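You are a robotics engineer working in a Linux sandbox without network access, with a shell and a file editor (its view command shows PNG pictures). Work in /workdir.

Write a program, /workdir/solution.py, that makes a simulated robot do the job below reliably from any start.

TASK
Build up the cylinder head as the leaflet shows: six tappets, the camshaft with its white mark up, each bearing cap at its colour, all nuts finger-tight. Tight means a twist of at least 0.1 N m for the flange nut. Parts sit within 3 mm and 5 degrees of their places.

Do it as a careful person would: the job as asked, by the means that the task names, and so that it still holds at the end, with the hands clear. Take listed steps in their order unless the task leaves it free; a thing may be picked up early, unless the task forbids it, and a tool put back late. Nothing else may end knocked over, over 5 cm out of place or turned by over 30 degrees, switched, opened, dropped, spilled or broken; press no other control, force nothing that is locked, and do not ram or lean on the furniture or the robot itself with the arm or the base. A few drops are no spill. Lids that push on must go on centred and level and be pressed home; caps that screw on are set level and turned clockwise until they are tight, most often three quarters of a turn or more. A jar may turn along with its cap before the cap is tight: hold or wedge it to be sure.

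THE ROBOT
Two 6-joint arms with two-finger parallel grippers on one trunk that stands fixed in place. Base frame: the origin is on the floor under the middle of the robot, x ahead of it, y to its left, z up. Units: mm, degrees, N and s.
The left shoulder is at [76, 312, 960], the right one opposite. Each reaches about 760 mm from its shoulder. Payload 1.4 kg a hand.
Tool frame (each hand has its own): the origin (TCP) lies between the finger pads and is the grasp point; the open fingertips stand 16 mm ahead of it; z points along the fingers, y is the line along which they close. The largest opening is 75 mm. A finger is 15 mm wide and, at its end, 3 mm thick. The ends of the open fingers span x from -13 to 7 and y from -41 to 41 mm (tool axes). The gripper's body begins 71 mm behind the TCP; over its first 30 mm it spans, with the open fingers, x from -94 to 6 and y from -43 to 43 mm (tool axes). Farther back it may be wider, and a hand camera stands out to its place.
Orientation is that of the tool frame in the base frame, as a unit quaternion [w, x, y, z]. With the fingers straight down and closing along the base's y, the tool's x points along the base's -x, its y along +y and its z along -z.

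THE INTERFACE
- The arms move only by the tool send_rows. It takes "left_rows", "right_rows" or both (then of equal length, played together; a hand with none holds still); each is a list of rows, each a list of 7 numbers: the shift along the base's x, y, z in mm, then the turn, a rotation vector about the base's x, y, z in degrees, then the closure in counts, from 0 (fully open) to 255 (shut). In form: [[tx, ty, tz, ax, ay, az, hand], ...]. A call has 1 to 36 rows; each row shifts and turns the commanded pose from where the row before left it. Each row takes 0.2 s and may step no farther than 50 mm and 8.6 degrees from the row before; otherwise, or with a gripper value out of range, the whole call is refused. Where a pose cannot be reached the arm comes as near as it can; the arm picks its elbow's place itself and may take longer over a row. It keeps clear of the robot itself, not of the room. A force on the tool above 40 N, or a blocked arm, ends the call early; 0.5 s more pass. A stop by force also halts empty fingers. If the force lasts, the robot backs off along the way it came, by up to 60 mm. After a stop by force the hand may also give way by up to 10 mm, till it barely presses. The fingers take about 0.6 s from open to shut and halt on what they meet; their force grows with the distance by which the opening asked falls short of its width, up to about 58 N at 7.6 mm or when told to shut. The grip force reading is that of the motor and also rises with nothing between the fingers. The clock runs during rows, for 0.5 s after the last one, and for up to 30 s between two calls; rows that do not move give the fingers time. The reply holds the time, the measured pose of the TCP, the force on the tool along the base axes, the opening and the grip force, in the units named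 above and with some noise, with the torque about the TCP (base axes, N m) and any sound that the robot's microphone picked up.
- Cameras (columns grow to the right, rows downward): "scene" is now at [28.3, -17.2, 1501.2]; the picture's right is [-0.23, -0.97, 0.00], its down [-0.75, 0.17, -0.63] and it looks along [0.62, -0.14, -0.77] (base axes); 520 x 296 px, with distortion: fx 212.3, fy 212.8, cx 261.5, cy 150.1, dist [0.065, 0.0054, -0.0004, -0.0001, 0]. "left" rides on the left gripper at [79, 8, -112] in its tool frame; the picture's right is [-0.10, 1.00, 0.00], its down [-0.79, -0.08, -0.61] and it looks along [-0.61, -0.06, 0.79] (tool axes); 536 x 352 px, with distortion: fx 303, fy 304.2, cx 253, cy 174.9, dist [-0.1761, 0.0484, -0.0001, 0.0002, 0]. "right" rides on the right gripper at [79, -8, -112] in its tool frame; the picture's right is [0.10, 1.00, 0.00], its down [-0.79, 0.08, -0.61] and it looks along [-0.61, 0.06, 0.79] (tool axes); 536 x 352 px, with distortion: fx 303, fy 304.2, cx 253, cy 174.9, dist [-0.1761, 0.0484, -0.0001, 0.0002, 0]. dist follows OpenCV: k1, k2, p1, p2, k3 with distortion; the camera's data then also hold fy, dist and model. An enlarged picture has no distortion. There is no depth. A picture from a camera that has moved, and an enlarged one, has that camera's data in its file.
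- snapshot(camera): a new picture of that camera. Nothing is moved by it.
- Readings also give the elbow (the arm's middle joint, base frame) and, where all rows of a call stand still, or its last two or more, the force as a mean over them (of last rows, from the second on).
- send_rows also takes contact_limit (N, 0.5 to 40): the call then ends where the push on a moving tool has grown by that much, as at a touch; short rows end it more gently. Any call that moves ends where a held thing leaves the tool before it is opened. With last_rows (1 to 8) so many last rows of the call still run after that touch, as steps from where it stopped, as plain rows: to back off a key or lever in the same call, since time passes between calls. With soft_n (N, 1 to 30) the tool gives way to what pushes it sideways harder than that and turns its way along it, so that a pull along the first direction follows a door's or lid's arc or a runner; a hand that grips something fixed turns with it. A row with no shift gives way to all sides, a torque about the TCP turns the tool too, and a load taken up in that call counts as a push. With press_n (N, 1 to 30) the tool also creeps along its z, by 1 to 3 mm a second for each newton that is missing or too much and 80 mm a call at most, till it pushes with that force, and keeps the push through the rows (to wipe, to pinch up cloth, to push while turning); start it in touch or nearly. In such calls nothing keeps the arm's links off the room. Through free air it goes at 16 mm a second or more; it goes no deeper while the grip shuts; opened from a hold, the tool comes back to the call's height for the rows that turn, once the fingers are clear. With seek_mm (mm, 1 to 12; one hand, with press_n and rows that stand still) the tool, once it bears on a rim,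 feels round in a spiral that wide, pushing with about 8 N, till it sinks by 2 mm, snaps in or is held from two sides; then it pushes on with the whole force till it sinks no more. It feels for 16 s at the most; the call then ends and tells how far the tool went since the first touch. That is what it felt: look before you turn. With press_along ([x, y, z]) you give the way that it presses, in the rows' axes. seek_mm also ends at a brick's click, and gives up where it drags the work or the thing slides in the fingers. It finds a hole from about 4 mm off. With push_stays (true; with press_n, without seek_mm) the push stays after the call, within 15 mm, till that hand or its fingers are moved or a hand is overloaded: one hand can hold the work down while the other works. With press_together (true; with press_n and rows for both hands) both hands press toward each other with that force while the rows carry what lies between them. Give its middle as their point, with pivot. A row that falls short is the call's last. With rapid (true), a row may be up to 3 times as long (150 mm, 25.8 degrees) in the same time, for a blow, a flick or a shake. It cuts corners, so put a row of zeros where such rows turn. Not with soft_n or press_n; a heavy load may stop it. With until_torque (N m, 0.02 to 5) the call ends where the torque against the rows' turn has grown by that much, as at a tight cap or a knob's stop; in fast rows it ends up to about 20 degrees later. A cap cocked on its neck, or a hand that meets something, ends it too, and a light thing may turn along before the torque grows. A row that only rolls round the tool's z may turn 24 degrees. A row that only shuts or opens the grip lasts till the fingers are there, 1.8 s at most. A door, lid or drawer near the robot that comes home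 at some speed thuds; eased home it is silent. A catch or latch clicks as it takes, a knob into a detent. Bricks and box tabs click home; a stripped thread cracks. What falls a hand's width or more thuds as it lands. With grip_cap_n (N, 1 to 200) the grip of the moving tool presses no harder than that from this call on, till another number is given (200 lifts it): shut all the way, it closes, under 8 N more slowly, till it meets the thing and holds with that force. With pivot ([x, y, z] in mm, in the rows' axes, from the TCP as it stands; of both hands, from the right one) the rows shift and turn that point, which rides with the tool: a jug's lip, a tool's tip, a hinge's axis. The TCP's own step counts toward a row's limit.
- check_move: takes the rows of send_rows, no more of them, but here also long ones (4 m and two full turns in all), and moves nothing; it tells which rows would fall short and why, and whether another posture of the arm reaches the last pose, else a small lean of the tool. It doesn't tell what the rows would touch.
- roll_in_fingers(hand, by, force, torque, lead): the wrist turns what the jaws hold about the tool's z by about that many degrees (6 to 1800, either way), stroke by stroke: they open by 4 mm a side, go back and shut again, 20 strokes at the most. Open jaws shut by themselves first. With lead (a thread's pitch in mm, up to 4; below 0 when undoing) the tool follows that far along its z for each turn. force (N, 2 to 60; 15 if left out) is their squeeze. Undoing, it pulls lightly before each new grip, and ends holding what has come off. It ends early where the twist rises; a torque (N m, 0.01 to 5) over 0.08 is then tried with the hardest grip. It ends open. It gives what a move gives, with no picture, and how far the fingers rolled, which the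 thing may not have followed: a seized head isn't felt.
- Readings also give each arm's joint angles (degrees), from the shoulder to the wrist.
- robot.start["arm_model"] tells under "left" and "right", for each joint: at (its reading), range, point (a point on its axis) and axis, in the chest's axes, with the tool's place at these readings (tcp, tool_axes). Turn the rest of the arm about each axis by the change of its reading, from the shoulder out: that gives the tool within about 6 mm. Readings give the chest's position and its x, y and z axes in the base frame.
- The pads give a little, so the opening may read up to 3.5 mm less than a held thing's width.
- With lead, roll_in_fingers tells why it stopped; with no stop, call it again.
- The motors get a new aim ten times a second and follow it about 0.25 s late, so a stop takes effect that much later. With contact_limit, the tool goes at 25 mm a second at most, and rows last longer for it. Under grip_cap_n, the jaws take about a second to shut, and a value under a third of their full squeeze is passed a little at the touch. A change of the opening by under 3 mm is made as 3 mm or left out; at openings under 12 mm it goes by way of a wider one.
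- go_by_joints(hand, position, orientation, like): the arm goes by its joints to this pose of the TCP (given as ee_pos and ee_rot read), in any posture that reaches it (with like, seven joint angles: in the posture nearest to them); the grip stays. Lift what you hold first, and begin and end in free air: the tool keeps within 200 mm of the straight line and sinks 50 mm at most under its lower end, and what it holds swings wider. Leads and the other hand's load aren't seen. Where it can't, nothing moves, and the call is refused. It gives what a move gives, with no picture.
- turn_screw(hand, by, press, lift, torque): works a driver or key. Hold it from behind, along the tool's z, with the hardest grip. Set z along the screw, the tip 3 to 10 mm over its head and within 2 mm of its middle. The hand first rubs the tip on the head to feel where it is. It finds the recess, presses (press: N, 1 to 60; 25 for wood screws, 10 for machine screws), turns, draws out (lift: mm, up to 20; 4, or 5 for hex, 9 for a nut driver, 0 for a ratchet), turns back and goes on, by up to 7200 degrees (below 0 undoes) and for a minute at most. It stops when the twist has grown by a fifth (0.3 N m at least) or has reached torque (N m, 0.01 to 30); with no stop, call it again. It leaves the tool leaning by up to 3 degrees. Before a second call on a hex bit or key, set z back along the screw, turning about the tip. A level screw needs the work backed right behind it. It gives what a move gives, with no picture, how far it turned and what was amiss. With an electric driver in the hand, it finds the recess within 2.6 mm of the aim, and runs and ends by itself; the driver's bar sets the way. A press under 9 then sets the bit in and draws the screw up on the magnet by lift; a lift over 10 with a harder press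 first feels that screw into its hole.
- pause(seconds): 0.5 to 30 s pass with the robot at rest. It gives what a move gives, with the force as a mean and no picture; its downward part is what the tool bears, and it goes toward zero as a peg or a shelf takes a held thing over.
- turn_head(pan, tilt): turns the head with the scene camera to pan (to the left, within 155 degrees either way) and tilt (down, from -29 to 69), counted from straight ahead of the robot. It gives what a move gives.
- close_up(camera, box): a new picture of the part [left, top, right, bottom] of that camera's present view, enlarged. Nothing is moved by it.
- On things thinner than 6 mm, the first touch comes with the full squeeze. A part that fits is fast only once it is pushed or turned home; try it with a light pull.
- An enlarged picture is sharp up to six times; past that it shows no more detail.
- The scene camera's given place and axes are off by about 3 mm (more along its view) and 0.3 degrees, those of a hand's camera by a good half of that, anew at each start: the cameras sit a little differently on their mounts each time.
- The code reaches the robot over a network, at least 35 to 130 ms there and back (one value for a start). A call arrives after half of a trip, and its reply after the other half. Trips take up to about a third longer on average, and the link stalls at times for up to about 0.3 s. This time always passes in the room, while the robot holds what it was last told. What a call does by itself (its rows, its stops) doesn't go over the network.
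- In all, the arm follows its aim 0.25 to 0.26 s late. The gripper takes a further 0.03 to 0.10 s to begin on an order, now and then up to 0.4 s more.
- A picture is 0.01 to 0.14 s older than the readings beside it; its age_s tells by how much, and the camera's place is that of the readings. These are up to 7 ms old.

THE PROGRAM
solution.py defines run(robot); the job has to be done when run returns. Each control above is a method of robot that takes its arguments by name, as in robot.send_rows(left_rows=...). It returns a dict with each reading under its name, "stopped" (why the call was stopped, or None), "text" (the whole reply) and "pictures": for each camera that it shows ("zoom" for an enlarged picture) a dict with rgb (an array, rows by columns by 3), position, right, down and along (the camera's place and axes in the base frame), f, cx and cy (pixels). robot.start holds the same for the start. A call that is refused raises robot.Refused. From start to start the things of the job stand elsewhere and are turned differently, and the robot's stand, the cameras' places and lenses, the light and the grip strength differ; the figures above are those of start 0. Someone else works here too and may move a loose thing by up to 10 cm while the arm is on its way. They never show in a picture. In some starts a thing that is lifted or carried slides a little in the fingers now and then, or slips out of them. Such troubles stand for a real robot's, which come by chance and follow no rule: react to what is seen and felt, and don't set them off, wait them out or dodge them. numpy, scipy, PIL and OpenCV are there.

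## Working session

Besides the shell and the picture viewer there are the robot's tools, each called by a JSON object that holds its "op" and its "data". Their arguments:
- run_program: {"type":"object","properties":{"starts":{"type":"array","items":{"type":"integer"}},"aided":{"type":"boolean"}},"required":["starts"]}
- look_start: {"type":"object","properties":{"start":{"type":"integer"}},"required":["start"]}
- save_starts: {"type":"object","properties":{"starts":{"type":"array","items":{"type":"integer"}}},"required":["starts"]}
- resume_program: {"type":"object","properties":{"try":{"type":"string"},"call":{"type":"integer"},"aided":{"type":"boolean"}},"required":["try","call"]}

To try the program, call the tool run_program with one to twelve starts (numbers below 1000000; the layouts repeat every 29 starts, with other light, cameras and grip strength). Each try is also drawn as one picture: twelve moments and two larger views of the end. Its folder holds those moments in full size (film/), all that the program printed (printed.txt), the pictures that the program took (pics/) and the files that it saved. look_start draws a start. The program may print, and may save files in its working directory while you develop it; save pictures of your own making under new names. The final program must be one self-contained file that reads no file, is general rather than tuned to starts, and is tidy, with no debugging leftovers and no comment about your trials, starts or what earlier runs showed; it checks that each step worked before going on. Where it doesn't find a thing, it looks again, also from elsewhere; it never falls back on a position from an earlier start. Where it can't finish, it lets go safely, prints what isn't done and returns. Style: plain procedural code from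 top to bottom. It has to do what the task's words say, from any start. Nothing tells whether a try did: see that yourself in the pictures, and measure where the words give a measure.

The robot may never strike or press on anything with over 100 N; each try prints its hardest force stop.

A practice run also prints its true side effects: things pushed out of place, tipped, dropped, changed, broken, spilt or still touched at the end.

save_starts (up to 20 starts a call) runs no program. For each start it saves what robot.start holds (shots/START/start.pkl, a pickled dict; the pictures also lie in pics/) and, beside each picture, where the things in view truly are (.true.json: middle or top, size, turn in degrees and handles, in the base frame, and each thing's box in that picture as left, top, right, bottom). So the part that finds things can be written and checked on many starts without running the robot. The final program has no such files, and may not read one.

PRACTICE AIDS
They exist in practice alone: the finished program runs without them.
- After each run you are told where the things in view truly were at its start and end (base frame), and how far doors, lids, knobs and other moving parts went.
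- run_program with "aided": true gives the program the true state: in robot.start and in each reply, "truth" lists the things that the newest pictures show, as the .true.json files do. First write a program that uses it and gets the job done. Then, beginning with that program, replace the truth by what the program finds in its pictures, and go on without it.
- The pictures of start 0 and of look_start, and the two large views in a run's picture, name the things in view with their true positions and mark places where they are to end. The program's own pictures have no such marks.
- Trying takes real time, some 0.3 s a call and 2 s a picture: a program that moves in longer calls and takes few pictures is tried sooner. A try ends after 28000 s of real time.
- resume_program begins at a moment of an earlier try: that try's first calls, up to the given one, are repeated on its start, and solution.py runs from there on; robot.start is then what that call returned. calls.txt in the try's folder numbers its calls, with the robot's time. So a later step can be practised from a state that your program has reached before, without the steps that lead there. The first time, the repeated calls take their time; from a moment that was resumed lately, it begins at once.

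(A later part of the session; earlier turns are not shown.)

```bash
cd /workdir && cat src/7_handle.py; cat hooks.py; cat dig.py | head -40
```

```text
# ---------------------------------------------------------------- taking and placing

def held_pose(hand):
    return tool_pose(hand) @ arms[hand]['held']


def tool_for(hand, T, height=0):
    """The tool pose that brings the held part to pose T, or that high over it."""
    return shift(0, 0, height) @ T @ inv(arms[hand]['held'])


def views_of(hand, part, T, width):
    if part['kind'] == 'camshaft':
        return [take(hand, middle(part['kind'], T), width + 40), take(hand)]
    return [take(hand, middle(part['kind'], T), width)]


def look_at(hand, part, within):
    """Finds a loose part again with the hand's camera, or the head if that hides it. Tells whether it lies as it was thought to."""
    kind, start = part['kind'], part['pose']
    if start[2, 3] < -40 and behind_head(middle(kind, start) - (0, 0, 5), camera_pose(hand)[:3, 3]):
        sight_head(hand, [take(hand)], within)
        return True
    views = views_of(hand, part, start, 70 + 2 * within)
    ahead = [(other, inv(views[0]['pose']) @ other['pose']) for other in world['parts'] if other['state'] == 'loose']
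    for other, T in ahead:
        if 30 < T[2, 3] < (inv(views[0]['pose']) @ start)[2, 3] - 15 and other['kind'] != 'camshaft':
            bar(views[0], *bulk(other))
    doubt = spread(within, within, 3, 1, 1, KINDS[kind]['askew'] if stands(part) else 8, about=start)
    doubt += spread(0, 0, 0, 0, 3 * (kind == 'camshaft'), 20 * (kind == 'nut') + 0.01)
    T, _, support = find(views, KINDS[kind]['model'], start, doubt, within, turns_of(kind))
    if within > 5 and kind != 'camshaft':
        other, better = lie_of(kind, views[0], (*middle(kind, start)[:2], floor_of(kind, start)), within)
        T, support = (other, better) if better > support + 0.06 else (T, support)
    if support < 0.32:
        raise Trouble('the %s is not where it was' % part['name'])
    if within > 5 and kind == 'tappet':
        T = end_for_end(views[0], T, start)
    part['pose'] = T @ spin(2, -heading(inv(start) @ T) * (kind in ROUND))
    return np.linalg.norm(step_between(start, part['pose'])[3:]) < 16


def look_at_load(hand, views, doubt):
    """Measures how the part sits in the fingers, if it shows."""
    arm = arms[hand]
    kind, start = arm['part']['kind'], views[0]['tool'] @ arm['held']
    twist = {'tappet': 0.01, 'nut': 15}.get(kind, doubt)
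    T, _, support = find([dict(view, barred=0 * view['barred']) for view in views], KINDS[kind]['model'], start,
                         spread(*[doubt] * 5, twist), 2 + 2 * doubt, turns_of(kind) if kind == 'nut' else (np.eye(4),), blurs=(3, 2, 1.3, 1))
    arm['load_seen'] = support > 0.3
    if arm['load_seen']:
        arm['held'] = inv(views[0]['tool']) @ T @ spin(2, -heading(inv(start) @ T) * (kind in ROUND))
    return support


def look_at_work(hand, within=0, doubt=0.7):
    """Sights the part in the fingers, and the head round it; that is searched for `within` so many mm."""
    arm = arms[hand]
    part = arm['part']
    views = views_of(hand, part, shift(0, 0, -6) @ held_pose(hand), 100)
    look_at_load(hand, views, doubt)
    if within and len(views) == 1:
        views.append(take(hand))
    for view, hull in itertools.product(views, hulls(part['kind'], 1)):
        blot(view, apply(held_pose(hand), hull))
    return sight_head(hand, views[::-1], within)


def pick(hand, part, turn, grip):
    """Takes a part, unless it turns out to lie otherwise than was thought.

    `grip` is the tool's pose in the part's frame once that is turned by `turn`."""
    arm, (width, opening) = arms[hand], width_of(part['kind'], grip)

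    def goal():
        return part['pose'] @ turn @ grip

    world['failures'].append((hand, goal()))
    travel(hand, over(hand, goal(), 30), opening)
    if not look_at(hand, part, 15):
        world['failures'].pop()
        return False
    for height in (21, 0) if opening < width + 14 else (0,):
        for _ in range(3):
            line(hand, shift(0, 0, height) @ goal(), 6)
            look_at(hand, part, 3)
            if settle(hand, shift(0, 0, height) @ goal(), (1.8, 1.8, 1.5, 2.5, 2.5, 5), PADS, tries=4) < 1.9:
                break
        else:
            raise Trouble('the fingers do not get round the %s' % part['name'])
    if abs(set_fingers(hand, 0, KINDS[part['kind']]['squeeze']) - width) > 5:
        raise Trouble('the fingers have missed the %s' % part['name'])
    world['failures'].pop()
    arm['held'] = shift((apply(inv(tool_pose(hand)) @ goal(), PADS) - PADS) * (1, 0, 1)) @ inv(grip)
    arm['load_at'] = middle(part['kind'], arm['held'])
    part.update(state='held', pose=part['pose'] @ turn)
    hold(hand, part)
    lift(hand)
    look_at_load(hand, views_of(hand, part, held_pose(hand), 70), 1.5)
    return True


def let_go(hand, gap):
    """Takes the strain off the arm, opens the fingers and draws them up."""
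    arm = arms[hand]
    part = arm['part']
    part.update(pose=held_pose(hand), state='loose')
    hold(hand, None)
    rest = resting(hand, arm['q'])
    send(hand, [(rest, 0)] * 3 + [(rest, gap)] * 3)
    lift(hand)


def put_down(hand, spots):
    """Sets the held part down on one of the spots."""
    arm = arms[hand]
    part, goal = arm['part'], landing(hand, spots)
    level = TABLE if goal is not part['pose'] else goal[2, 3]
    travel(hand, over(hand, tool_for(hand, goal), 25))
    look_at_load(hand, views_of(hand, part, held_pose(hand), 70), 2)
    line(hand, tool_for(hand, goal, -4), 4, free=False, rest=2)
    let_go(hand, width_of(part['kind'], inv(arm['held']))[1])
    part['moves'] = part.get('moves', 0) + 1
    if lean(goal) < 40:
        part['pose'] = shift(*part['pose'][:2, 3], level) @ spin(2, heading(part['pose']))


def align(hand, goal):
    """Brings the held part to where the shoulder alone would lower it onto the pose `goal`. Tells whether it is about there."""
    arm = arms[hand]
    slack, hover = (KINDS[arm['part']['kind']][key] for key in ('slack', 'hover'))
    for _ in range(4):
        settle(hand, tool_for(hand, goal), slack, arm['held'][:3, 3], hover, 4)
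        look_at_work(hand)
        miss = np.linalg.norm((miss_at(hand, tool_for(hand, goal), arm['held'][:3, 3], True)[0] + (0, 0, hover, 0, 0, 0)) / slack)
        if not 1.4 < miss < 9:
            break
    return miss < 3


def land(hand, point, height):
    """Lowers a point of the tool toward a height by the shoulder alone; the other joints stay stuck."""
    arm = arms[hand]
    change = np.eye(6)[1] * (height - apply(tool_pose(hand), point)[2]) / jacobian(hand, arm['q'], point)[2, 1]
    follow(hand, [arm['q'] + change * k / 4 for k in range(1, 5)], free=False, rest=2)


def work_in(hand, T, point, first, last, sway=(1, 1)):
    """Bears down toward tool pose T and pushes a point of the tool round in a widening circle.

    `first` and `last` give the sideways and the downward force at the start and at the end."""
    arm, q = arms[hand], joints_for(hand, T)
    centre = resting(hand, q) + np.eye(6)[1] * (arm['lead'][1, 1] - arm['lead'][0, 1]) / 2
    pushes = [(sway[0] * side * np.cos(k), sway[1] * side * np.sin(k), -down) for k, (side, down) in enumerate(np.linspace(first, last, 19))]
    send(hand, [(centre + lead_for(hand, q, push, point), arm['asked']) for push in pushes + [(0, 0, -last[1])] * 2])


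def attitude_for(hand, mouth):
    """The pose in which the part, as it is now held, best starts into its place, and how deep it can be guided."""
    arm = arms[hand]
    ways = [(inv(arm['held']), sink, cost) for sink, cost in SINKS[arm['part']['kind']] + ((-2, 30),)]
    costs, turns = grip_costs(hand, arm['part'], mouth, 'fit', ways)
    if not np.isfinite(costs.min()):
        raise Trouble('the %s sits askew in the fingers' % arm['part']['name'])
    return mouth @ turns[costs.argmin()], ways[costs.argmin()][1]


def carry_over(hand, mouth):
    """Carries the held part over its place till it and the head are both plainly seen. Returns its attitude."""
    arm = arms[hand]
    for doubt in (2, 2, 4, 6):
        goal, sink = attitude_for(hand, mouth)
        before = arm['held']
        travel(hand, over(hand, tool_for(hand, goal), 35))
        if look_at_work(hand, 18, doubt) > 0.4 and arm['load_seen'] and np.abs(step_between(before, arm['held'])).max() < 4:
            return goal, sink
    world['failures'].append((hand, tool_for(hand, goal)))
    raise Trouble('the %s is not plainly seen over its place' % arm['part']['name'])


def insert(hand, mouth):
    """Guides the held part into its place from the pose `mouth` on, and lets it go."""
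    arm = arms[hand]
    name, kind = arm['part']['name'], KINDS[arm['part']['kind']]

    def has_entered(depth):
        off = held_pose(hand) - mouth
        return lean(held_pose(hand)) < 10 and -off[2, 3] > (depth if np.linalg.norm(off[:2, 3]) < 1.3 else max(depth, 3.5))

    for tries_left in (3, 2, 1, 0):
        goal, sink = carry_over(hand, mouth)
        depth = max(3, min(sink, 6))
        world['failures'].append((hand, tool_for(hand, goal)))
        line(hand, tool_for(hand, goal, kind['hover'] + 6), 5)
        if look_at_work(hand, 8) > 0.4 and align(hand, goal):
            land(hand, arm['held'][:3, 3], mouth[2, 3] - depth - 1)
            look_at_work(hand)
            for forces in (((0.8, 0.5), (1.5, 2.5)), ((1.4, 1.5), (2.2, 4))):
                if not has_entered(depth - 1.5):
                    work_in(hand, tool_for(hand, goal, -depth), arm['held'][:3, 3], *forces, kind['sway'])
                    look_at_work(hand)
            if has_entered(min(sink - 1, 2) if tries_left else -3):
                break
        lift(hand)
    else:
        raise Trouble('the %s does not go in' % name)
    world['failures'].pop()
    if mouth[2, 3] - held_pose(hand)[2, 3] < sink - 5:
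        line(hand, tool_for(hand, goal, -sink), 4, free=False)
    let_go(hand, kind['width'] + (12 if name == 'camshaft' else 6))


def press_home(part, force):
    """Presses with shut fingers on a part that has stuck on its way down."""
    kind = KINDS[part['kind']]
    top, proud = shift(*part['place'], kind['seat'] + kind['solids'][0][6]), part['pose'][2, 3] - kind['seat']
    ways = np.array([top @ spin(2, np.arange(0, 360, 10)) @ pinch(-1, tilt) for tilt in TILTS])
    costs = {hand: pose_costs(hand, ways, 0, obstacles(part), 2, 30) + np.abs(TILTS)[:, None] / 10 for hand in HANDS}
    hand = min(HANDS, key=lambda hand: costs[hand].min())
    if not np.isfinite(costs[hand].min()):
        raise Trouble('no hand can press on the %s' % part['name'])
    T = ways.reshape(-1, 4, 4)[costs[hand].argmin()]
    clear_for(hand)
    travel(hand, over(hand, T, proud + 35), 0)
    find_head_again(hand)
    line(hand, shift(0, 0, proud + 14) @ T, 5)
    sight_head(hand, [take(hand)], 8)
    settle(hand, shift(0, 0, proud) @ T, (2, 2, 4, 6, 6, 15), PADS, 8, 4)
    land(hand, PADS, apply(T, PADS)[2] + proud - 2)
    work_in(hand, T, PADS, (0.3 * force, 0.6 * force), (0.5 * force, force))
    lift(hand)


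# ======== development hooks
import os, pickle, time
np.set_printoptions(precision=2, suppress=True, linewidth=200)
class Logged:
    def __init__(s, r): s.r = r; s.start = r.start; s.Refused = r.Refused; s.n = 0; s.last = r.start; s.f = open('log.txt', 'w'); s.t0 = time.time()
    def __getattr__(s, name):
        def call(**k):
            r = getattr(s.r, name)(**k); s.n += 1
            if 'left_ee_pos' in r: s.last = r
            s.reply = r
            brief = {a: (len(b) if a.endswith('rows') and not a.startswith('last') else b) for a, b in k.items()}
            hs = [h for h in HANDS if h + '_rows' in k or k.get('hand') == h]
            extra = [l for l in r['text'].split('\n') if not l.startswith(('time', 'left', 'right', 'chest', 'head'))]
            print(s.n, name, brief, 't', r.get('time'), *[(r.get(h + '_ee_pos'), r.get(h + '_wrist_force'), r.get(h + '_torque'), r.get(h + '_finger_gap'), r.get(h + '_grip_force'), [round(x) for x in r.get(h + '_joint angles', [])]) for h in hs], extra if name != 'close_up' else '', file=s.f, flush=True)
            return r
        return call
def say(*a):
    r = world['robot']; print('[%d]' % r.n, *a, file=r.f, flush=True); print('[%d]' % r.n, *a, file=open('say.txt', 'a'))
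_take = take
def take(camera, around=None, width=None):
    v = _take(camera, around, width); v['n'] = world['robot'].n
    os.makedirs('my', exist_ok=True)
    pickle.dump(dict({a: b for a, b in v.items() if a not in ('smooth', 'rgb', 'barred')}, rgb=(v['rgb'] * 255 + .5).astype('u1'), barred=np.packbits(v['barred']), tag=world.get('tag'), read=camera_in_base(world['robot'].reply['pictures']['zoom']), q=arms.get(camera, {}).get('q'), fitted=list(world.get('fitted', []))), open('my/%04d.pkl' % v['n'], 'wb'))
    return v
def traced(name, show):
    f = globals()[name]
    def g(*a, **k):
        world['tag'] = name; t0 = time.process_time(); r = f(*a, **k); say(name, *show(r, *a), *['cpu %.0f' % (time.process_time() - t0)] * (time.process_time() - t0 > 3)); return r
    globals()[name] = g
def hp(h):
    if not arms[h]['part']: return tool_pose(h)[:3, 3]
    T = held_pose(h); return six(T @ spin(2, -heading(T) if arms[h]['part']['kind'] in ROUND else -180 * (abs(heading(T)) > 90)))
def tilt_of(T): return round(np.degrees(np.arctan2(-T[2, 0], -T[2, 2])))
def lead_now(h): return np.linalg.norm((forward(h, arms[h]['aim']) - forward(h, arms[h]['read']))[:3, 3])
_find = find
def find(*a, **k):
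    r = _find(*a, **k); world['support'] = r[2]; return r
traced('look_at', lambda r, h, p, w: (r, round(world['support'], 2), middle(p['kind'], p['pose']), 'lean', round(lean(p['pose']))))
traced('lie_of', lambda r, k, v, at, w: (k, v['n'], np.round(at), round(r[1], 2), r[0] is not None and round(lean(r[0]))))
traced('find_fallen', lambda r, n, g: (n, len(g), [(round(float(x[0]), 3), x[1].round().tolist()) for x in sorted(g, key=lambda x: -x[0])[:4]], [middle(p['kind'], p['pose']).round() for p in world['parts'][-1:]]))
traced('landing', lambda r, h, s: (r[:3, 3], 'lean', round(lean(r)), 'tilt', tilt_of(spin(2, -heading(tool_for(h, r) @ spin(1, 180))) @ tool_for(h, r))))
traced('look_at_work', lambda r, h, *a: (round(r, 2), hp(h)))
traced('look_at_load', lambda r, h, *a: (round(r, 2), arms[h]['held'][:3, 3]))
traced('settle', lambda r, h, *a: (round(r, 2), hp(h)))
traced('land', lambda r, h, *a: (hp(h), arms[h]['aim'] - arms[h]['q']))
traced('work_in', lambda r, h, *a: (hp(h), arms[h]['aim'] - arms[h]['q']))
traced('set_fingers', lambda r, h, *a: (r,))
traced('pick', lambda r, h, *a: (r and six(inv(arms[h]['held'])),))
traced('align', lambda r, *a: (r,))
traced('let_go', lambda r, h, *a: ())
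traced('put_down', lambda r, h, *a: ())
traced('press_home', lambda r, p, f: (f,))
traced('nut_height', lambda r, *a: (round(r, 1),))
traced('find_fingers', lambda r, h: (r, six(arms[h]['mount'])))
traced('find_head', lambda r: (six(inv(world['base'])),))
traced('newly_at', lambda r, *a: (None if r is None else six(r['pose']),))
traced('vantage', lambda r, s: (s, r[0], r[0] and six(tool_pose(*r))))
traced('recognise', lambda r, *a: ({k: [p['pose'][:2, 3].round().astype(int).tolist() for p in world['parts'] if p['kind'] == k and p['state'] == 'loose'] for k in KINDS}, 'leaflet' in world['fixtures'] and six(world['fixtures']['leaflet'][0])[[0, 1, 5]].round()))
def show_plan(r, ps, m=np.eye(4)):
    if r[0] == np.inf: return ('none',)
    c, *r = r
    G = r[0]['pose'] @ r[2] @ r[3]; az = np.degrees(np.arctan2(-G[0, 1], G[1, 1]))
    return ('=====', r[0]['name'], r[0]['pose'][:2, 3].round(), *['lean %d' % lean(r[0]['pose'])] * (not stands(r[0])), '->', m[:2, 3], r[1], 'az', round(az), 'tilt', tilt_of(spin(2, -az) @ G), 'via', r[4][0][:2, 3].round() if r[4] else None, 'cost %.0f' % c)
traced('route', show_plan)
_rescue = rescue
def rescue(ps):
    r = _rescue(ps)
    if ps: say('route', *show_plan(r, ps), 'RESCUE')
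    return r
traced('attitude_for', lambda r, h, m: ('az', round(heading(r[0])), 'sink', r[1]))
traced('stroke_for', lambda r, p: ('=====', r[0], tilt_of(r[1]), int(r[2]), int(r[3])))
_nudge = nudge
def nudge(h, change):
    q = arms[h]['q']; _nudge(h, change); say('nudge', change, arms[h]['q'] - q)
_send = send
def send(h, commands, **k):
    heavy = arms[h]['load'] > HEAVY
    try: _send(h, commands, **k)
    finally:
        if heavy: say('lead', round(np.linalg.norm((forward(h, commands[-1][0]) - forward(h, arms[h]['read']))[:3, 3])), commands[-1][0] - arms[h]['read'])
_print = print
def print(*a, **k):
    if 'file' not in k: say('TROUBLE', *a)
    _print(*a, **k)
_wake = wake
def wake(robot): _wake(Logged(robot))
_install = install
def install(name, place):
    os.makedirs('states', exist_ok=True); n = world['robot'].n
    pickle.dump(({k: v for k, v in world.items() if k not in ('robot', 'first views')}, arms), open('states/%04d.pkl' % n, 'wb')); say('STEP', name, place, world['robot'].last.get('time'))
    _install(name, place)
def load(robot, path):
    w, a = pickle.load(open(path, 'rb')); world.update(w, robot=Logged(robot))
    for h in HANDS: arms[h].update(a[h], owed=np.zeros(6))
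_sight = sight_head
def sight_head(h, views, within=0):
    e0, d0, t0 = arms[h]['errors'].copy(), arms[h]['doubt'].copy(), tool_pose(h)
    r = _sight(h, views, within); de = arms[h]['errors'] - e0
    say('sight', h, within, round(r, 2), step_between(t0, tool_pose(h)).round(1), 'chi', round(de @ inv(d0) @ de, 1), 'q', arms[h]['q'].round())
    return r
import sys,glob,re
for run in sorted(glob.glob('runs/%s*'%sys.argv[1])):
    print('#',run); line=''; ins=[]
    def flush():
        global line,ins
        if ins: line+=' | nut z '+' '.join(ins) if len(ins)>1 else ' | '+ins[0]
        if line: print(re.sub(r'\s+',' ',line).replace('[ ','[').replace('np.float64',''))
        line='';ins=[]
    nut=False
    for l in open(run+'/say.txt'):
        w=l.split(); 
        if len(w)<2 or not l.startswith('['): continue
        k=w[1]
        if k in('route','stroke_for'): flush(); nut=k=='stroke_for'; line=w[0]+' '+' '.join(w[3:]).replace(' via None','')
        elif k=='attitude_for': line+=' >az%s s%s '%(w[3],w[5])
        elif k=='land': line+='L'
        elif k=='work_in': line+='w'
        elif k=='put_down': line+=' D'
        elif k=='press_home': line+=' P'
        elif k=='vantage': line+=' V'
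        elif k=='nut_height': ins.append(w[2])
        elif k=='newly_at' and w[2]=='None': line+=' | None'
        elif k=='newly_at':
            v=[float(x) for x in re.findall(r'-?\d+\.?\d*(?:e-?\d+)?',l.split('newly_at')[1])]
            line+=' | z%.1f'%v[2]+(' %s'%[round(x,1) for x in v] if 'camshaft' in line else '')
        elif k in('TROUBLE','NOTE'): line+=' !!'+w[0]+' '.join(w[2:])[:110]
    flush()
```

```bash
cd /workdir && C=400 N=60 ./py dig.py 048_start189 | tail -22; cat lg.py; cat tmp/v.py
```

```text
[1057] right 45 80 20 | z44.2 | nut z 51.5 52.7 50.1 48.7 47.5 46.3 45.0 44.8 44.6 44.5 44.2 44.1 43.9 43.8 43.7
[1165] RESCUE
[1165] nut [-216. 366.] -> [24. -80.] left az 22 tilt 0 via [-207. 166.] cost 28 D
[1180] RESCUE
[1180] nut [-208. 166.] -> [24. -80.] right az 50 tilt 38 cost 21 >az20 s2 L | z51.8
[1217] right 45 40 -20 | z44.9 | nut z 51.4 51.2 50.1 48.8 47.7 46.4 45.2 44.9 44.7 44.5 44.2 44.2 43.9 44.1 43.8
[1323] RESCUE !![1323]At the nut: no hand can bring the nut to its place | None
[1333] RESCUE !![1333]At the nut: no hand can bring the nut to its place | None
[1344] RESCUE !![1344]At the nut: no hand can bring the nut to its place | None
[1354] RESCUE !![1354]At the nut: no hand can bring the nut to its place | None
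[1365] RESCUE !![1365]At the nut: no hand can bring the nut to its place | None
[1376] RESCUE !![1376]At the nut: no hand can bring the nut to its place | None
[1387] RESCUE !![1387]At the nut: no hand can bring the nut to its place | None
[1397] RESCUE !![1397]At the nut: no hand can bring the nut to its place | None
[1408] RESCUE !![1408]At the nut: no hand can bring the nut to its place | None
[1418] RESCUE !![1418]At the nut: no hand can bring the nut to its place | None
[1428] RESCUE !![1428]At the nut: no hand can bring the nut to its place | None
[1438] RESCUE !![1438]At the nut: no hand can bring the nut to its place | None
[1449] RESCUE !![1449]At the nut: no hand can bring the nut to its place | None
[1460] RESCUE !![1460]At the nut: no hand can bring the nut to its place | None
[1471] RESCUE !![1471]At the nut: no hand can bring the nut to its place | None
[1481] RESCUE !![1481]At the nut: no hand can bring the nut to its place !![1481]Giving up: the nut could not be fitted !![1481]Not done: the nut at (-24, -80) on the head
import sys,glob,re
run=glob.glob('runs/%s*'%sys.argv[1])[0]; a,b=int(sys.argv[2]),int(sys.argv[3]); calls=len(sys.argv)>4
for l in open(run+'/log.txt'):
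    m=re.match(r'\[?(\d+)',l)
    if m and a<=int(m.group(1))<=b and 'close_up' not in l and (calls or l[0]=='['):
        print(re.sub(r'\s+',' ',l).replace('[ ','[').replace('send_rows ','').replace("'",'').replace(', ',' ').replace('look_at_',''))
from dv import *
import sys
run=glob.glob('runs/%s*'%sys.argv[1])[0]; ns=[int(a) for a in sys.argv[3:]]; cols=int(sys.argv[2])
have=sorted(int(f[-8:-4]) for f in glob.glob(run+'/my/*.pkl'))
ns=[min(have,key=lambda k:abs(k-n)) for n in ns]
mont([draw(myview(run+"/my/%04d.pkl"%n),(),min(1.3,3/cols),n) for n in ns],'tmp/a.png',cols)
```

```bash
cd /workdir && C=500 N=60 ./py dig.py 048_start189 | head -24 | cut -c1-500; ls runs/048_start189 | head -20
```

```text
# runs/048_start189
[36] tappet [-36. 268.] -> [0. 100.] left az -40 tilt 50 cost 27 >az-90 s7 Lww >az-70 s7 Lw | z-11.7
[90] tappet [-184. 203.] -> [0. 60.] right az 50 tilt 45 cost 47 >az60 s7 Lw | z-12.2
[130] tappet [19. 254.] -> [0. 20.] left az -10 tilt 45 cost 36 >az-70 s7 Lw | z-10.5
[165] tappet [-69. 346.] -> [0. -20.] left az 30 tilt 30 via [-117. 111.] cost 39 cpu 3 D
[186] tappet [-114. 110.] -> [0. -20.] right az 20 tilt 45 cost 33 >az60 s7 Lw | z-12.1
[223] tappet [113. 322.] -> [0. -60.] left az 0 tilt 50 cost 57 !![227]At the tappet: the tappet is not where it was | None
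[240] tappet [56. 331.] -> [0. -60.] left az 0 tilt 50 cost 57 >az-50 s4 Lw | z-10.8
[278] tappet [-216. 423.] -> [0. -100.] left az 80 tilt 30 via [-207. -54.] cost 31 cpu 4 D
[297] tappet [-207. -56.] -> [0. -100.] right az 120 tilt -20 cost 25 >az-90 s7 Lw | z-12.7
[342] camshaft [-184. -256.] -> [0. 0.] right az 81 tilt 30 cost 26 >az0 s7 Lw | z26.0 [0.7, 0.6, 26.0, -0.2, -1.8, -0.2]
[390] red cap [183. -253.] -> [0. 0.] right az -5 tilt 50 via [-207. 1.] cost 26 RESCUE
[390] red cap [183. -253.] -> [0. 80.] right az -11 tilt 55 via [-162. 1.] cost 59 D
[411] red cap [-157. 2.] -> [0. 80.] left az -1 tilt 38 cost 21 >az0 s22 Lw | z26.1
[450] yellow cap [33. -308.] -> [0. 0.] right az -13 tilt 38 cost 19 >az0 s22 L | z27.6
[479] blue cap [-70. -251.] -> [0. -80.] right az -38 tilt 30 cost 14 >az0 s22 L | z26.8
[517] nut [-182. 116.] -> [24. 0.] right az 69 tilt 38 cost 25 >az20 s2 Lw | z52.2
[567] right 50 50 -10 | z44.4 | nut z 51.3 51.3 50.0 48.9 47.7 46.5 45.3 45.1 44.9 44.7 44.4 44.2 43.9 43.8 43.8
[676] nut [-123. 234.] -> [-24. 0.] right az 51 tilt 38 cost 23 >az30 s2 Lw | z51.5
[711] right 55 85 -35 | z44.4 | nut z 51.5 51.5 50.0 48.4 47.0 45.8 45.3 45.3 44.4 43.7 43.8 43.6
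[777] nut [-29. 386.] -> [24. 80.] left az -27 tilt 38 cost 26 >az-30 s2 L | z52.0
[803] left 55 25 -30 | z44.5 | nut z 51.4 52.1 48.5 47.1 45.7 44.6 44.4 44.7 44.6 43.7 43.7 43.0 43.4 43.1 44.3 44.4 44.1 43.8 42.4 43.7
[919] nut [-118. 435.] -> [-24. 80.] left az -42 tilt 30 cost 20 >az-30 s2 L | z51.1
[953] left 55 -40 -90 !![982]At the nut: the nut does not become tight | None | nut z 50.9 53.1 52.9 52.9 52.9 52.9 52.9
calls.txt
film
film.png
log.txt
my
pics
printed.txt
say.txt
solution.py
states
```

```bash
cd /workdir && C=500 N=60 ./py dig.py 048_start189 | sed -n 25,32p | cut -c1-500; C=330 N=70 ./py lg.py 048_start189 951 984 c
```

```text
[997] RESCUE
[997] nut [-189. 306.] -> [-24. 80.] left az -77 tilt 30 cost 21 >az-30 s2 L | z59.8
[1027] left 45 20 -20 !![1051]At the nut: the nut does not become tight | z52.0 | nut z 59.8 59.0 61.2 60.0 59.8 59.1 59.6
[1057] right 45 80 20 | z44.2 | nut z 51.5 52.7 50.1 48.7 47.5 46.3 45.0 44.8 44.6 44.5 44.2 44.1 43.9 43.8 43.7
[1165] RESCUE
[1165] nut [-216. 366.] -> [24. -80.] left az 22 tilt 0 via [-207. 166.] cost 28 D
[1180] RESCUE
[1180] nut [-208. 166.] -> [24. -80.] right az 50 tilt 38 cost 21 >az20 s2 L | z51.8
951 {left_rows: 1} t 1793.7 ([227.8 496.3 1020.9] [2.4 0.0 0.6] [-0.02 -0.01 0.01] 19.0 0.0 [-43 5 0 90 85 90 -43]) [] 
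952 go_by_joints {hand: left position: [230.0 500.0 1020.0] like: [-43.063199613778956 5.095881924320244 0.0 90.15111536111877 84.75300271456098 90.0 -43.063199613778956] orientation: [3.964989296528032e-17 0.0 1.0 3.584193712702023e-17]} t 1794.5 ([228.8 497.6 1020.7] [-0.3 -0.4 -0.1] [-0.01 0.0 0.03] 19.0 0.0 [-43 5 0 90 85 90
[953] newly_at [-23.99 80.24 51.13 0.87 3.81 -46.44] 
[953] stroke_for ===== left 55 -40 -90 
954 {left_rows: 20} t 1799.7 ([540.2 30.3 922.4] [0.0 1.0 2.5] [0.0 0.04 -0.07] 28.0 0.2 [27 29 0 98 -2 80 -4]) [] 
955 {left_rows: 1} t 1800.4 ([541.2 29.9 923.2] [-0.2 -0.4 1.3] [0.03 0.05 -0.07] 28.0 0.0 [27 29 0 98 -2 80 -4]) [] 
956 {left_rows: 1} t 1801.2 ([541.1 29.9 923.1] [0.2 0.0 1.4] [0.01 0.08 -0.03] 28.0 0.0 [27 29 0 98 -2 80 -4]) [] 
[957] sight left 18 0.57 [-0.9 -1.3 -0.5 -0.1 0.1 -0.2] chi 5.8 q [27. 29. 98. -3. 80. -4.] 
[958] sight left 0 0.45 [0. -0. -0. 0. 0. 0.] chi 0.5 q [27. 29. 98. -3. 80. -4.] 
[958] nut_height 50.9 
959 {left_rows: 6} t 1803.5 ([545.9 32.8 904.1] [0.6 -0.5 1.5] [0.05 0.02 -0.03] 28.0 0.0 [26 31 0 100 -6 80 -4]) [] 
[960] sight left 0 0.5 [0.5 0.8 -0.2 0.1 -0. 0.1] chi 3.4 q [26. 31. 99. -6. 80. -4.] 
[960] nut_height 53.1 
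[960] settle 0.69 [-27.3 85.73 67.99] 
961 {left_rows: 10 grip_cap_n: 40} t 1806.6 ([548.9 36.0 899.6] [-7.4 0.9 -0.9] [0.04 -0.04 0.06] 14.8 35.1 [18 52 0 58 46 40 -57]) [] 
962 {left_rows: 11} t 1810.0 ([543.3 29.8 901.6] [3.5 -2.5 -1.4] [0.03 0.05 -0.07] 27.8 0.1 [26 31 0 100 -7 80 -4]) [] 
[962] settle 0.91 [-28.95 84.6 65.88] 
963 {left_rows: 11 grip_cap_n: 40} t 1813.5 ([548.5 33.8 895.0] [-6.4 -0.5 1.6] [0.15 0.08 0.33] 7.4 46.3 [18 52 0 57 45 40 -56]) [] 
964 {left_rows: 11} t 1816.9 ([543.1 29.7 902.2] [5.1 -2.3 -0.8] [0.07 0.04 -0.08] 28.3 0.0 [27 31 0 100 -7 80 -4]) [] 
[965] sight left 0 0.24 [0. 0. 0. 0. 0. -0.] chi 0.0 q [26. 31. 100. -7. 80. -4.] 
[965] nut_height 52.9 
[965] settle 0.69 [-29.17 84.47 66.47] 
966 {left_rows: 11 grip_cap_n: 40} t 1820.5 ([548.6 33.8 896.0] [-6.8 -1.1 0.1] [0.13 0.07 0.31] 7.3 46.3 [18 52 0 57 45 40 -56]) [] 
967 {left_rows: 11} t 1823.8 ([542.7 30.6 904.9] [4.4 -1.8 -1.0] [0.06 0.06 -0.06] 28.2 0.1 [26 30 0 100 -6 80 -4]) [] 
[968] sight left 0 0.28 [0. 0. 0. -0. -0. 0.] chi 0.0 q [26. 30. 100. -6. 80. -4.] 
[968] nut_height 52.9 
[968] settle 0.33 [-29.52 85.36 69.19] 
969 {left_rows: 11 grip_cap_n: 40} t 1827.3 ([548.8 34.0 898.7] [-7.7 -0.9 0.1] [0.06 0.12 0.28] 7.4 43.8 [18 52 0 57 46 40 -56]) [] 
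970 {left_rows: 11} t 1830.7 ([542.4 29.7 903.7] [5.1 -2.7 -1.1] [0.03 0.05 -0.03] 28.2 0.1 [26 31 0 100 -6 80 -4]) [] 
[971] sight left 0 0.26 [0. 0. 0. 0. 0. -0.] chi 0.0 q [26. 31. 100. -7. 80. -4.] 
[971] nut_height 52.9 
[971] settle 0.18 [-29.86 84.51 67.94] 
972 {left_rows: 11 grip_cap_n: 40} t 1834.3 ([548.8 34.0 897.2] [-7.1 -0.7 0.6] [0.08 0.08 0.29] 7.3 43.9 [18 52 0 57 45 40 -56]) [] 
973 {left_rows: 11} t 1837.7 ([542.7 29.9 905.7] [5.2 -2.1 -0.9] [0.06 0.03 -0.05] 28.2 0.0 [27 30 0 100 -6 80 -4]) [] 
[974] sight left 0 0.48 [-0.3 0.8 -1.8 0.2 0.2 0.1] chi 4.6 q [26. 30. 100. -6. 80. -4.] 
[974] nut_height 52.9 
[974] settle 0.21 [-29.89 85.48 68.1 ] 
975 {left_rows: 11 grip_cap_n: 40} t 1841.3 ([548.5 35.6 898.4] [-8.5 0.0 1.2] [0.08 -0.05 0.37] 7.3 45.7 [18 52 0 58 45 40 -56]) [] 
976 {left_rows: 10} t 1844.5 ([541.8 30.2 902.4] [3.9 -2.1 -0.6] [0.01 0.02 -0.1] 28.2 0.1 [27 31 0 100 -6 80 -4]) [] 
[977] sight left 0 0.48 [-0.6 0.3 -1.3 0.1 0.2 -0. ] chi 2.2 q [26. 31. 100. -6. 80. -4.] 
[977] nut_height 52.9 
978 {left_rows: 17} t 1848.6 ([546.1 30.5 905.6] [-0.7 -0.2 0.6] [0.02 -0.02 0.02] 28.2 0.1 [26 31 0 100 -8 80 -4]) [] 
[978] nudge [0. 0. 0. -0.92 0. 0.18] [0. 0.07 0.01 -1.29 0.11 0.29] 
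[978] settle 0.62 [-27.67 83.72 68.02] 
979 {left_rows: 10 grip_cap_n: 40} t 1851.2 ([549.6 35.6 904.5] [0.3 -0.3 0.0] [0.01 0.02 0.0] 0.0 0.5 [21 35 0 92 3 60 -21]) [stopped in row 5 (left hand): the held thing left the tool; the commanded pose is now the measured one] 
980 {left_rows: 1} t 1852.2 ([559.1 42.2 906.4] [1.4 0.7 -0.1] [0.02 -0.04 0.01] 27.8 0.1 [21 35 0 92 1 62 -22]) [] 
[980] set_fingers 27.8 
981 go_by_joints {hand: left position: [560.1927670571649 40.789344422118404 908.4598827163196] like: [20.9547497588115 34.74729308298837 0.0 91.54228960607081 1.2603200252746805 62.23486721402069 -21.52864557584324] orientation: [0.4300625792043767 0.4143381773104619 0.7732821055164283 -0.21308411033956257]} t 1853.0 ([559.6 42
982 {left_rows: 5} t 1854.5 ([553.5 42.9 908.3] [6.9 -0.7 -0.4] [0.07 0.01 -0.01] 27.8 0.1 [26 30 0 100 -7 82 -5]) [] 
[982] TROUBLE At the nut: the nut does not become tight 
983 {left_rows: 1} t 1855.5 ([556.8 47.9 908.8] [6.7 -1.2 -1.4] [0.06 0.01 -0.02] 41.5 0.2 [25 30 0 100 -7 84 -5]) [] 
[983] set_fingers 41.5 
984 {left_rows: 5} t 1857.0 ([560.0 50.6 956.0] [1.3 -1.1 -2.9] [0.01 -0.05 0.04] 41.8 0.0 [25 27 0 94 2 83 -5]) [] 
```

```bash
cd /workdir && ./py tmp/v.py 048_start189 3 957 961 965 969 981 986
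```

```text
(no output)
```

View /workdir/tmp/a.png

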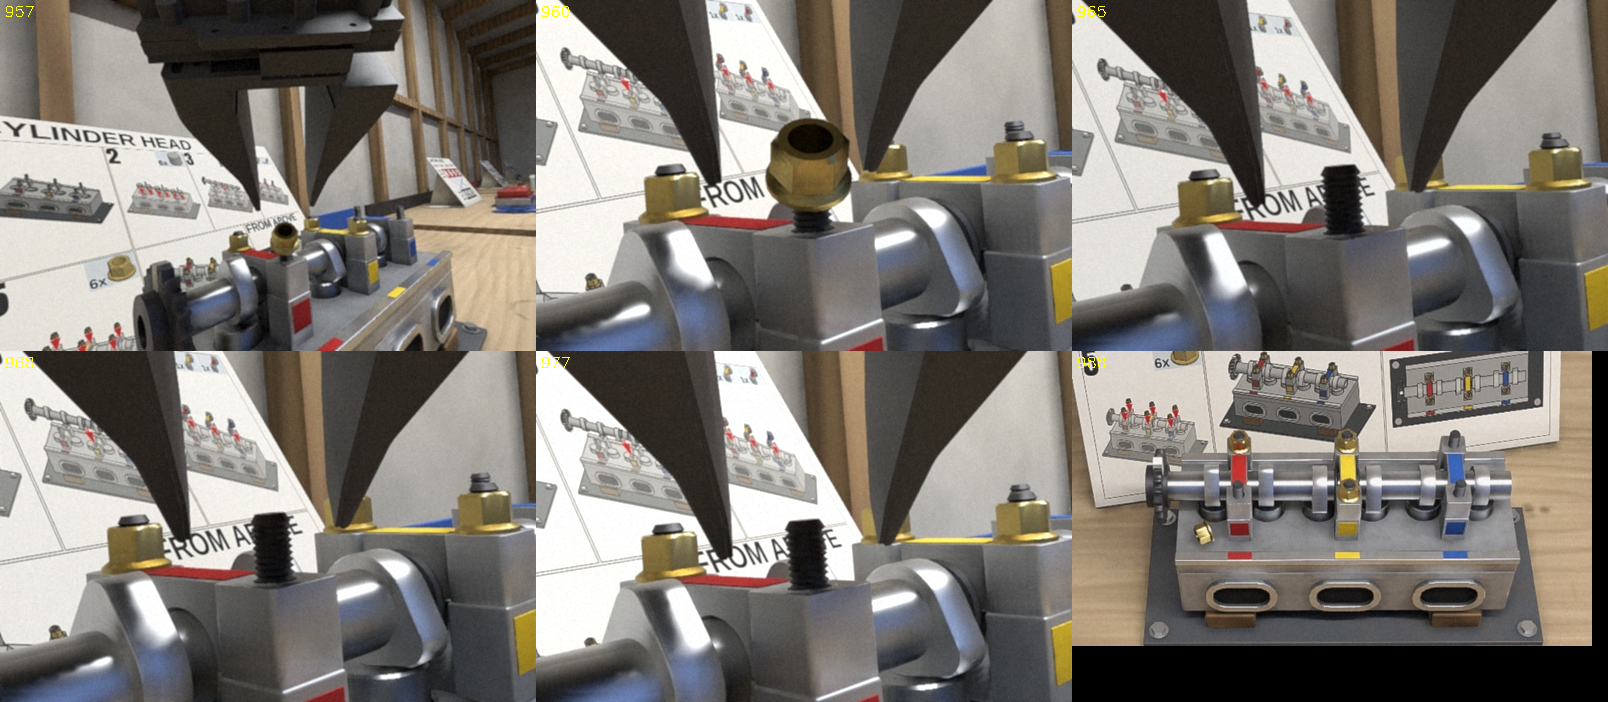

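```bash
cd /workdir && C=250 N=70 ./py lg.py 048_start189 930 950 | cut -c1-200;  C=250 N=70 ./py lg.py 048_start189 1006 1030 | cut -c1-200
```

```text
[933] load 0.66 [6.52 0.04 19.52] 
[934] sight left 18 0.56 [-0.2 0. -1.8 0. 0.2 -0. ] chi 7.4 q [30. 50. 45. 54. 91. 2.] 
[934] work 0.56 [-24.92 77.86 85.25 -0.09 0.98 0. ] 
[936] load 0.65 [6.56 0.12 19.39] 
[937] sight left 8 0.51 [-0.1 -0.5 -1.4 -0.1 0.1 0. ] chi 10.9 q [30. 49. 52. 47. 92. 2.] 
[937] work 0.51 [-23.08 80.82 61.27 0.78 0.33 -0. ] 
[938] nudge [0. 0. 0. 0. 0. 1.35] [0. 0.04 0.29 -0.37 0. 1.19] 
[939] nudge [0. 0. 0. 0. 0. 0.24] [0. 0. -0. 0.01 0. 0.29] 
[940] nudge [0. 0. 0. 0. 0. -0.04] [0. 0. -0. -0. 0. -0.1] 
[941] nudge [0. 0. 0. 0. 0. 0.06] [0. -0. 0. 0. 0. 0.11] 
[941] settle 1.13 [-23.36 79.61 59.93 0.12 0.62 0. ] 
[942] load 0.65 [6.47 0.17 19.47] 
[942] sight left 0 0.46 [0.4 -0.2 0.7 -0.1 -0.1 0. ] chi 3.9 q [30. 49. 53. 47. 92. 4.] 
[942] work 0.46 [-22.78 79.42 60.67 0.32 0.33 -0. ] 
[943] nudge [0. 0. 0. 0.22 0. 0. ] [0. -0. 0.2 0.1 0. 0. ] 
[944] nudge [0. -0.3 0. 0. 0. 0.17] [0. -0.16 0.02 0. 0. 0.11] 
[944] settle 0.72 [-23.83 79.91 60.84 0.35 0.48 -0. ] 
[945] load 0.65 [6.5 0.21 19.4 ] 
[945] sight left 0 0.48 [0. 0.1 -0. 0. 0. -0. ] chi 0.5 q [30. 49. 53. 47. 92. 4.] 
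[945] work 0.48 [-23.85 80.1 60.84 0.55 0.36 -0. ] 
[945] align True 
[946] land [-24.14 80.4 54.66 0.83 0.85 -0. ] [-0.03 1.49 -0.27 0.02 0.04 0.06] 
[947] load 0.66 [6.55 0.19 19.21] 
[947] sight left 0 0.47 [0.2 -0.2 0.4 -0. -0.1 -0. ] chi 2.7 q [30. 49. 53. 47. 92. 4.] 
[947] work 0.47 [-24.07 80.28 55.25 0.79 0.81 -0. ] 
[949] let_go 
[1006] load 0.66 [6.57 0.17 19.2 ] 
[1006] pick [-4.35 -0.25 19.82 0.08 148.73 0.28] 
[1006] attitude_for az -30 sink 2 
[1010] load 0.65 [6.64 0.1 19.23] 
[1011] sight left 18 0.56 [0.7 0.9 -1. 0. 0. 0.1] chi 7.2 q [29. 47. 50. 51. 90. 2.] 
[1011] work 0.56 [-24.47 81.55 86.98 0.19 0.87 0. ] 
[1013] load 0.65 [6.54 0.13 19.35] 
[1014] sight left 8 0.54 [0.4 0.9 -1. 0. 0.1 0.1] chi 6.2 q [29. 47. 55. 45. 91. 3.] 
[1014] work 0.54 [-22.6 81.01 64.05 0.37 0.48 -0. ] 
[1015] nudge [0. 0. 0. 0. 0. 1.79] [0. 0.05 0.07 -0.2 0. 1.68] 
[1016] nudge [0. 0. 0. 0.14 0. 0. ] [0. -0. 0.03 0.33 0. 0. ] 
[1017] nudge [0. 0. 0. -0.23 0. 0. ] [0. -0.02 -0.02 -0.41 0. 0. ] 
[1018] nudge [0. 0. 0. 0.2 0. -0.17] [0. -0.01 0.02 0.31 0. -0.09] 
[1018] settle 1.17 [-23.91 79.81 63.56 -0.3 0.98 0. ] 
[1019] load 0.65 [6.46 0.15 19.47] 
[1019] sight left 0 0.48 [0.3 -0.3 0.6 -0.1 -0.1 -0. ] chi 2.2 q [29. 47. 55. 45. 91. 4.] 
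[1019] work 0.48 [-23.46 79.45 64.16 -0.23 0.85 0. ] 
[1019] align True 
[1020] land [-24.5 80.09 55.06 0.2 1.64 0.01] [-0.03 1.37 -0.56 0.13 -0.05 0.01] 
[1021] load 0.65 [6.6 0.2 19.23] 
[1021] sight left 0 0.49 [0.2 -0.2 0.4 -0. -0.1 -0. ] chi 1.6 q [29. 48. 56. 45. 91. 4.] 
[1021] work 0.49 [-24.49 80.05 55.59 0.24 1.48 0.01] 
[1023] let_go 
[1027] newly_at [-23.92 80.44 59.84 0.63 -0.76 19.47] 
[1027] stroke_for ===== left 45 20 -20 
```

```bash
cd /workdir && ls runs/048_start189/my | awk -F. '$1>=930 && $1<=960 || $1>=1008 && $1<=1036' | tr '\n' ' '; cat src/4_models.py | sed -n 1,228p | grep -n "KINDS" -A22 | head -60
```

```text
0933.pkl 0934.pkl 0936.pkl 0937.pkl 0942.pkl 0945.pkl 0947.pkl 0953.pkl 0957.pkl 0958.pkl 0960.pkl 1010.pkl 1011.pkl 1013.pkl 1014.pkl 1019.pkl 1021.pkl 1027.pkl 1031.pkl 1032.pkl 1034.pkl 46:            own = moved(part['pose'], KINDS[part['kind']]['model'](apply(inv(part['pose']), eye)))
47-            edges.append(in_sight(own[::3], eye, boxes + fitted_boxes(part)))
48-    return np.vstack(edges)
49-
50-
51-def fingers_model(eye):
52-    """The outline of the wide open fingers, in the tool's frame."""
53-    lines = (((6.37, 2.83, 14), (7, 8.26, -18), 14), ((7, 11.42, -23), (7, 20.64, -45), 8), ((6.37, 2.83, 14.93), (6.37, 0, 14.93), 3),
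54-             ((6.37, 0, 14.93), (-5, 0, 14.93), 6), ((-7.5, 0.1, 12), (-16.5, -0.05, 1), 8))
55-    return np.vstack([segment(*((x, s * (OPEN / 2 + y), z) for x, y, z in (a, b)), n) for a, b, n in lines for s in (-1, 1)])
56-
57-
58-LEAFLET = np.array([(152, 211.5, 263), (0, 211.5, 0), (0, -211.5, 0), (152, -211.5, 263)])
59-
60-
61-def leaflet_model(eye):
62-    """The leaning sheet, from the middle of its foot."""
63-    return polyline([*LEAFLET, LEAFLET[0]], 10)
64-
65-
66-def tappet_top_model(eye):
67-    """As much of a tappet as stands out of its bore."""
68-    near = bearing(eye)
--
149:KINDS = {
150-    'camshaft': dict(model=camshaft_model, askew=2, width=22, opening=56, squeeze=200, kg=0.8,
151-                     mouth=33, seat=26, hover=8, slack=(1.5, 0.6, 4, 0.8, 1.5, 1), sway=(0.7, 3.3),
152-                     solids=[(0, 6, 9, 128, 0, -11, 11), (0, 141, 16, 8, 0, -16, 16)]
153-                     + [(0, 139, a, 3.5, 0, -b, b) for a, b in ((27.5, 14), (23.5, 23.5), (14, 28.5))]
154-                     + [(0, y, 12, 1.5, 0, -13, 13) for y in (-8, 8)]
155-                     + [(x, y, 15, 5.6, 0, -16, top) for y, x, top in zip(BORES, (0, 0, -2, -2, 2, 2), (21, 21, 15, 15, 15, 15))]),
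156-    'cap': dict(model=cap_model, askew=6, width=12, opening=40, squeeze=40, kg=0.04,
157-                mouth=STUD_TOP, seat=26.3, hover=5, slack=(0.6, 0.6, 3, 2.5, 2.5, 1.2), sway=(1, 1),
158-                solids=[(0, 0, 15, 6, 0, 0, 18), (24, 0, 9, 9, 0, 0, 18), (-24, 0, 9, 9, 0, 0, 18)]),
159-    'tappet': dict(model=tappet_model, askew=0, width=26, opening=48, squeeze=40, kg=0.05,
160-                   mouth=0, seat=-11.6, hover=5, slack=(0.6, 0.6, 3, 2.5, 2.5, 15), sway=(1, 1),
161-                   solids=[(0, 0, 0, 0, 13, 0, 24)]),
162-    'nut': dict(model=nut_model, askew=20, width=13, opening=34, squeeze=40, kg=0.01,
163-                mouth=STUD_TOP, seat=44.1, hover=5, slack=(0.6, 0.6, 3, 2.5, 2.5, 15), sway=(1, 1),
164-                solids=[(0, 0, 0, 0, 7, 0, 11), (0, 0, 0, 0, 8.5, 0, 3)]),
165-}
166-ROUND = ('tappet', 'nut')
167-PADS = (0, 0, 9)
168-
169-
170-def kind_of(name):
171-    return name.split()[-1]
--
175:    askew = KINDS[kind]['askew']
176-    return [spin(2, turn) for turn in ((0, -askew, askew) if askew else (0,))]
177-
178-
179-def middle(kind, T):
180:    return apply(T, (0, 20, 0) if kind == 'camshaft' else (0, 0, KINDS[kind]['solids'][0][6] / 2))
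181-
182-
183-def fitted():
184-    return [part for part in world['parts'] if part['state'] == 'fitted']
185-
186-
```

```bash
cd /workdir && ./py tmp/v.py 048_start189 3 945 947 953 958 1019 1021 1027 1032 1034;  C=330 N=70 ./py lg.py 048_start189 946 950 c | grep -v '^\['; C=330 N=70 ./py lg.py 048_start189 1020 1024 c | grep -v '^\['; grep -n "STUD_TOP *=\|STUD_TOP,.*=" src/*.py
```

```text
946 {left_rows: 6} t 1784.8 ([546.0 26.6 910.1] [-5.1 2.6 0.1] [-0.01 0.03 0.01] 12.0 37.8 [30 49 0 53 47 92 4]) [] 
948 {left_rows: 6} t 1787.0 ([546.1 27.4 910.9] [-2.3 1.9 -0.6] [0.02 0.0 0.02] 19.0 0.0 [30 49 0 53 47 92 4]) [] 
949 {left_rows: 5} t 1788.6 ([546.7 28.0 944.2] [-6.4 4.4 -1.6] [-0.03 -0.04 0.01] 19.0 0.0 [30 50 0 44 55 92 4]) [] 
950 {left_rows: 19} t 1793.0 ([228.3 496.7 1020.8] [1.0 1.2 0.5] [0.04 0.02 0.01] 19.0 0.0 [-43 5 0 90 85 90 -43]) [] 
1020 {left_rows: 6} t 1901.1 ([545.5 26.5 910.5] [-4.9 2.3 -0.1] [0.0 0.01 -0.01] 12.1 38.3 [29 48 0 56 45 91 4]) [] 
1022 {left_rows: 6} t 1903.4 ([546.0 27.1 911.1] [-2.9 1.2 -1.6] [-0.02 -0.02 -0.02] 19.1 0.0 [29 48 0 56 45 91 4]) [] 
1023 {left_rows: 5} t 1904.9 ([546.9 27.2 947.4] [-7.6 3.6 -1.9] [-0.02 -0.07 0.01] 19.1 0.0 [29 49 0 46 54 91 4]) [] 
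1024 {left_rows: 19} t 1909.3 ([229.1 502.0 1019.9] [3.5 1.9 1.3] [0.03 -0.01 0.03] 19.1 0.0 [-44 6 0 90 85 90 -44]) [] 
src/4_models.py:7:STUD_X, STUD_TOP, POST_TOP = 24, 57.25, 25.9
src/4_models.py:157:                mouth=STUD_TOP, seat=26.3, hover=5, slack=(0.6, 0.6, 3, 2.5, 2.5, 1.2), sway=(1, 1),
src/4_models.py:163:                mouth=STUD_TOP, seat=44.1, hover=5, slack=(0.6, 0.6, 3, 2.5, 2.5, 15), sway=(1, 1),
```

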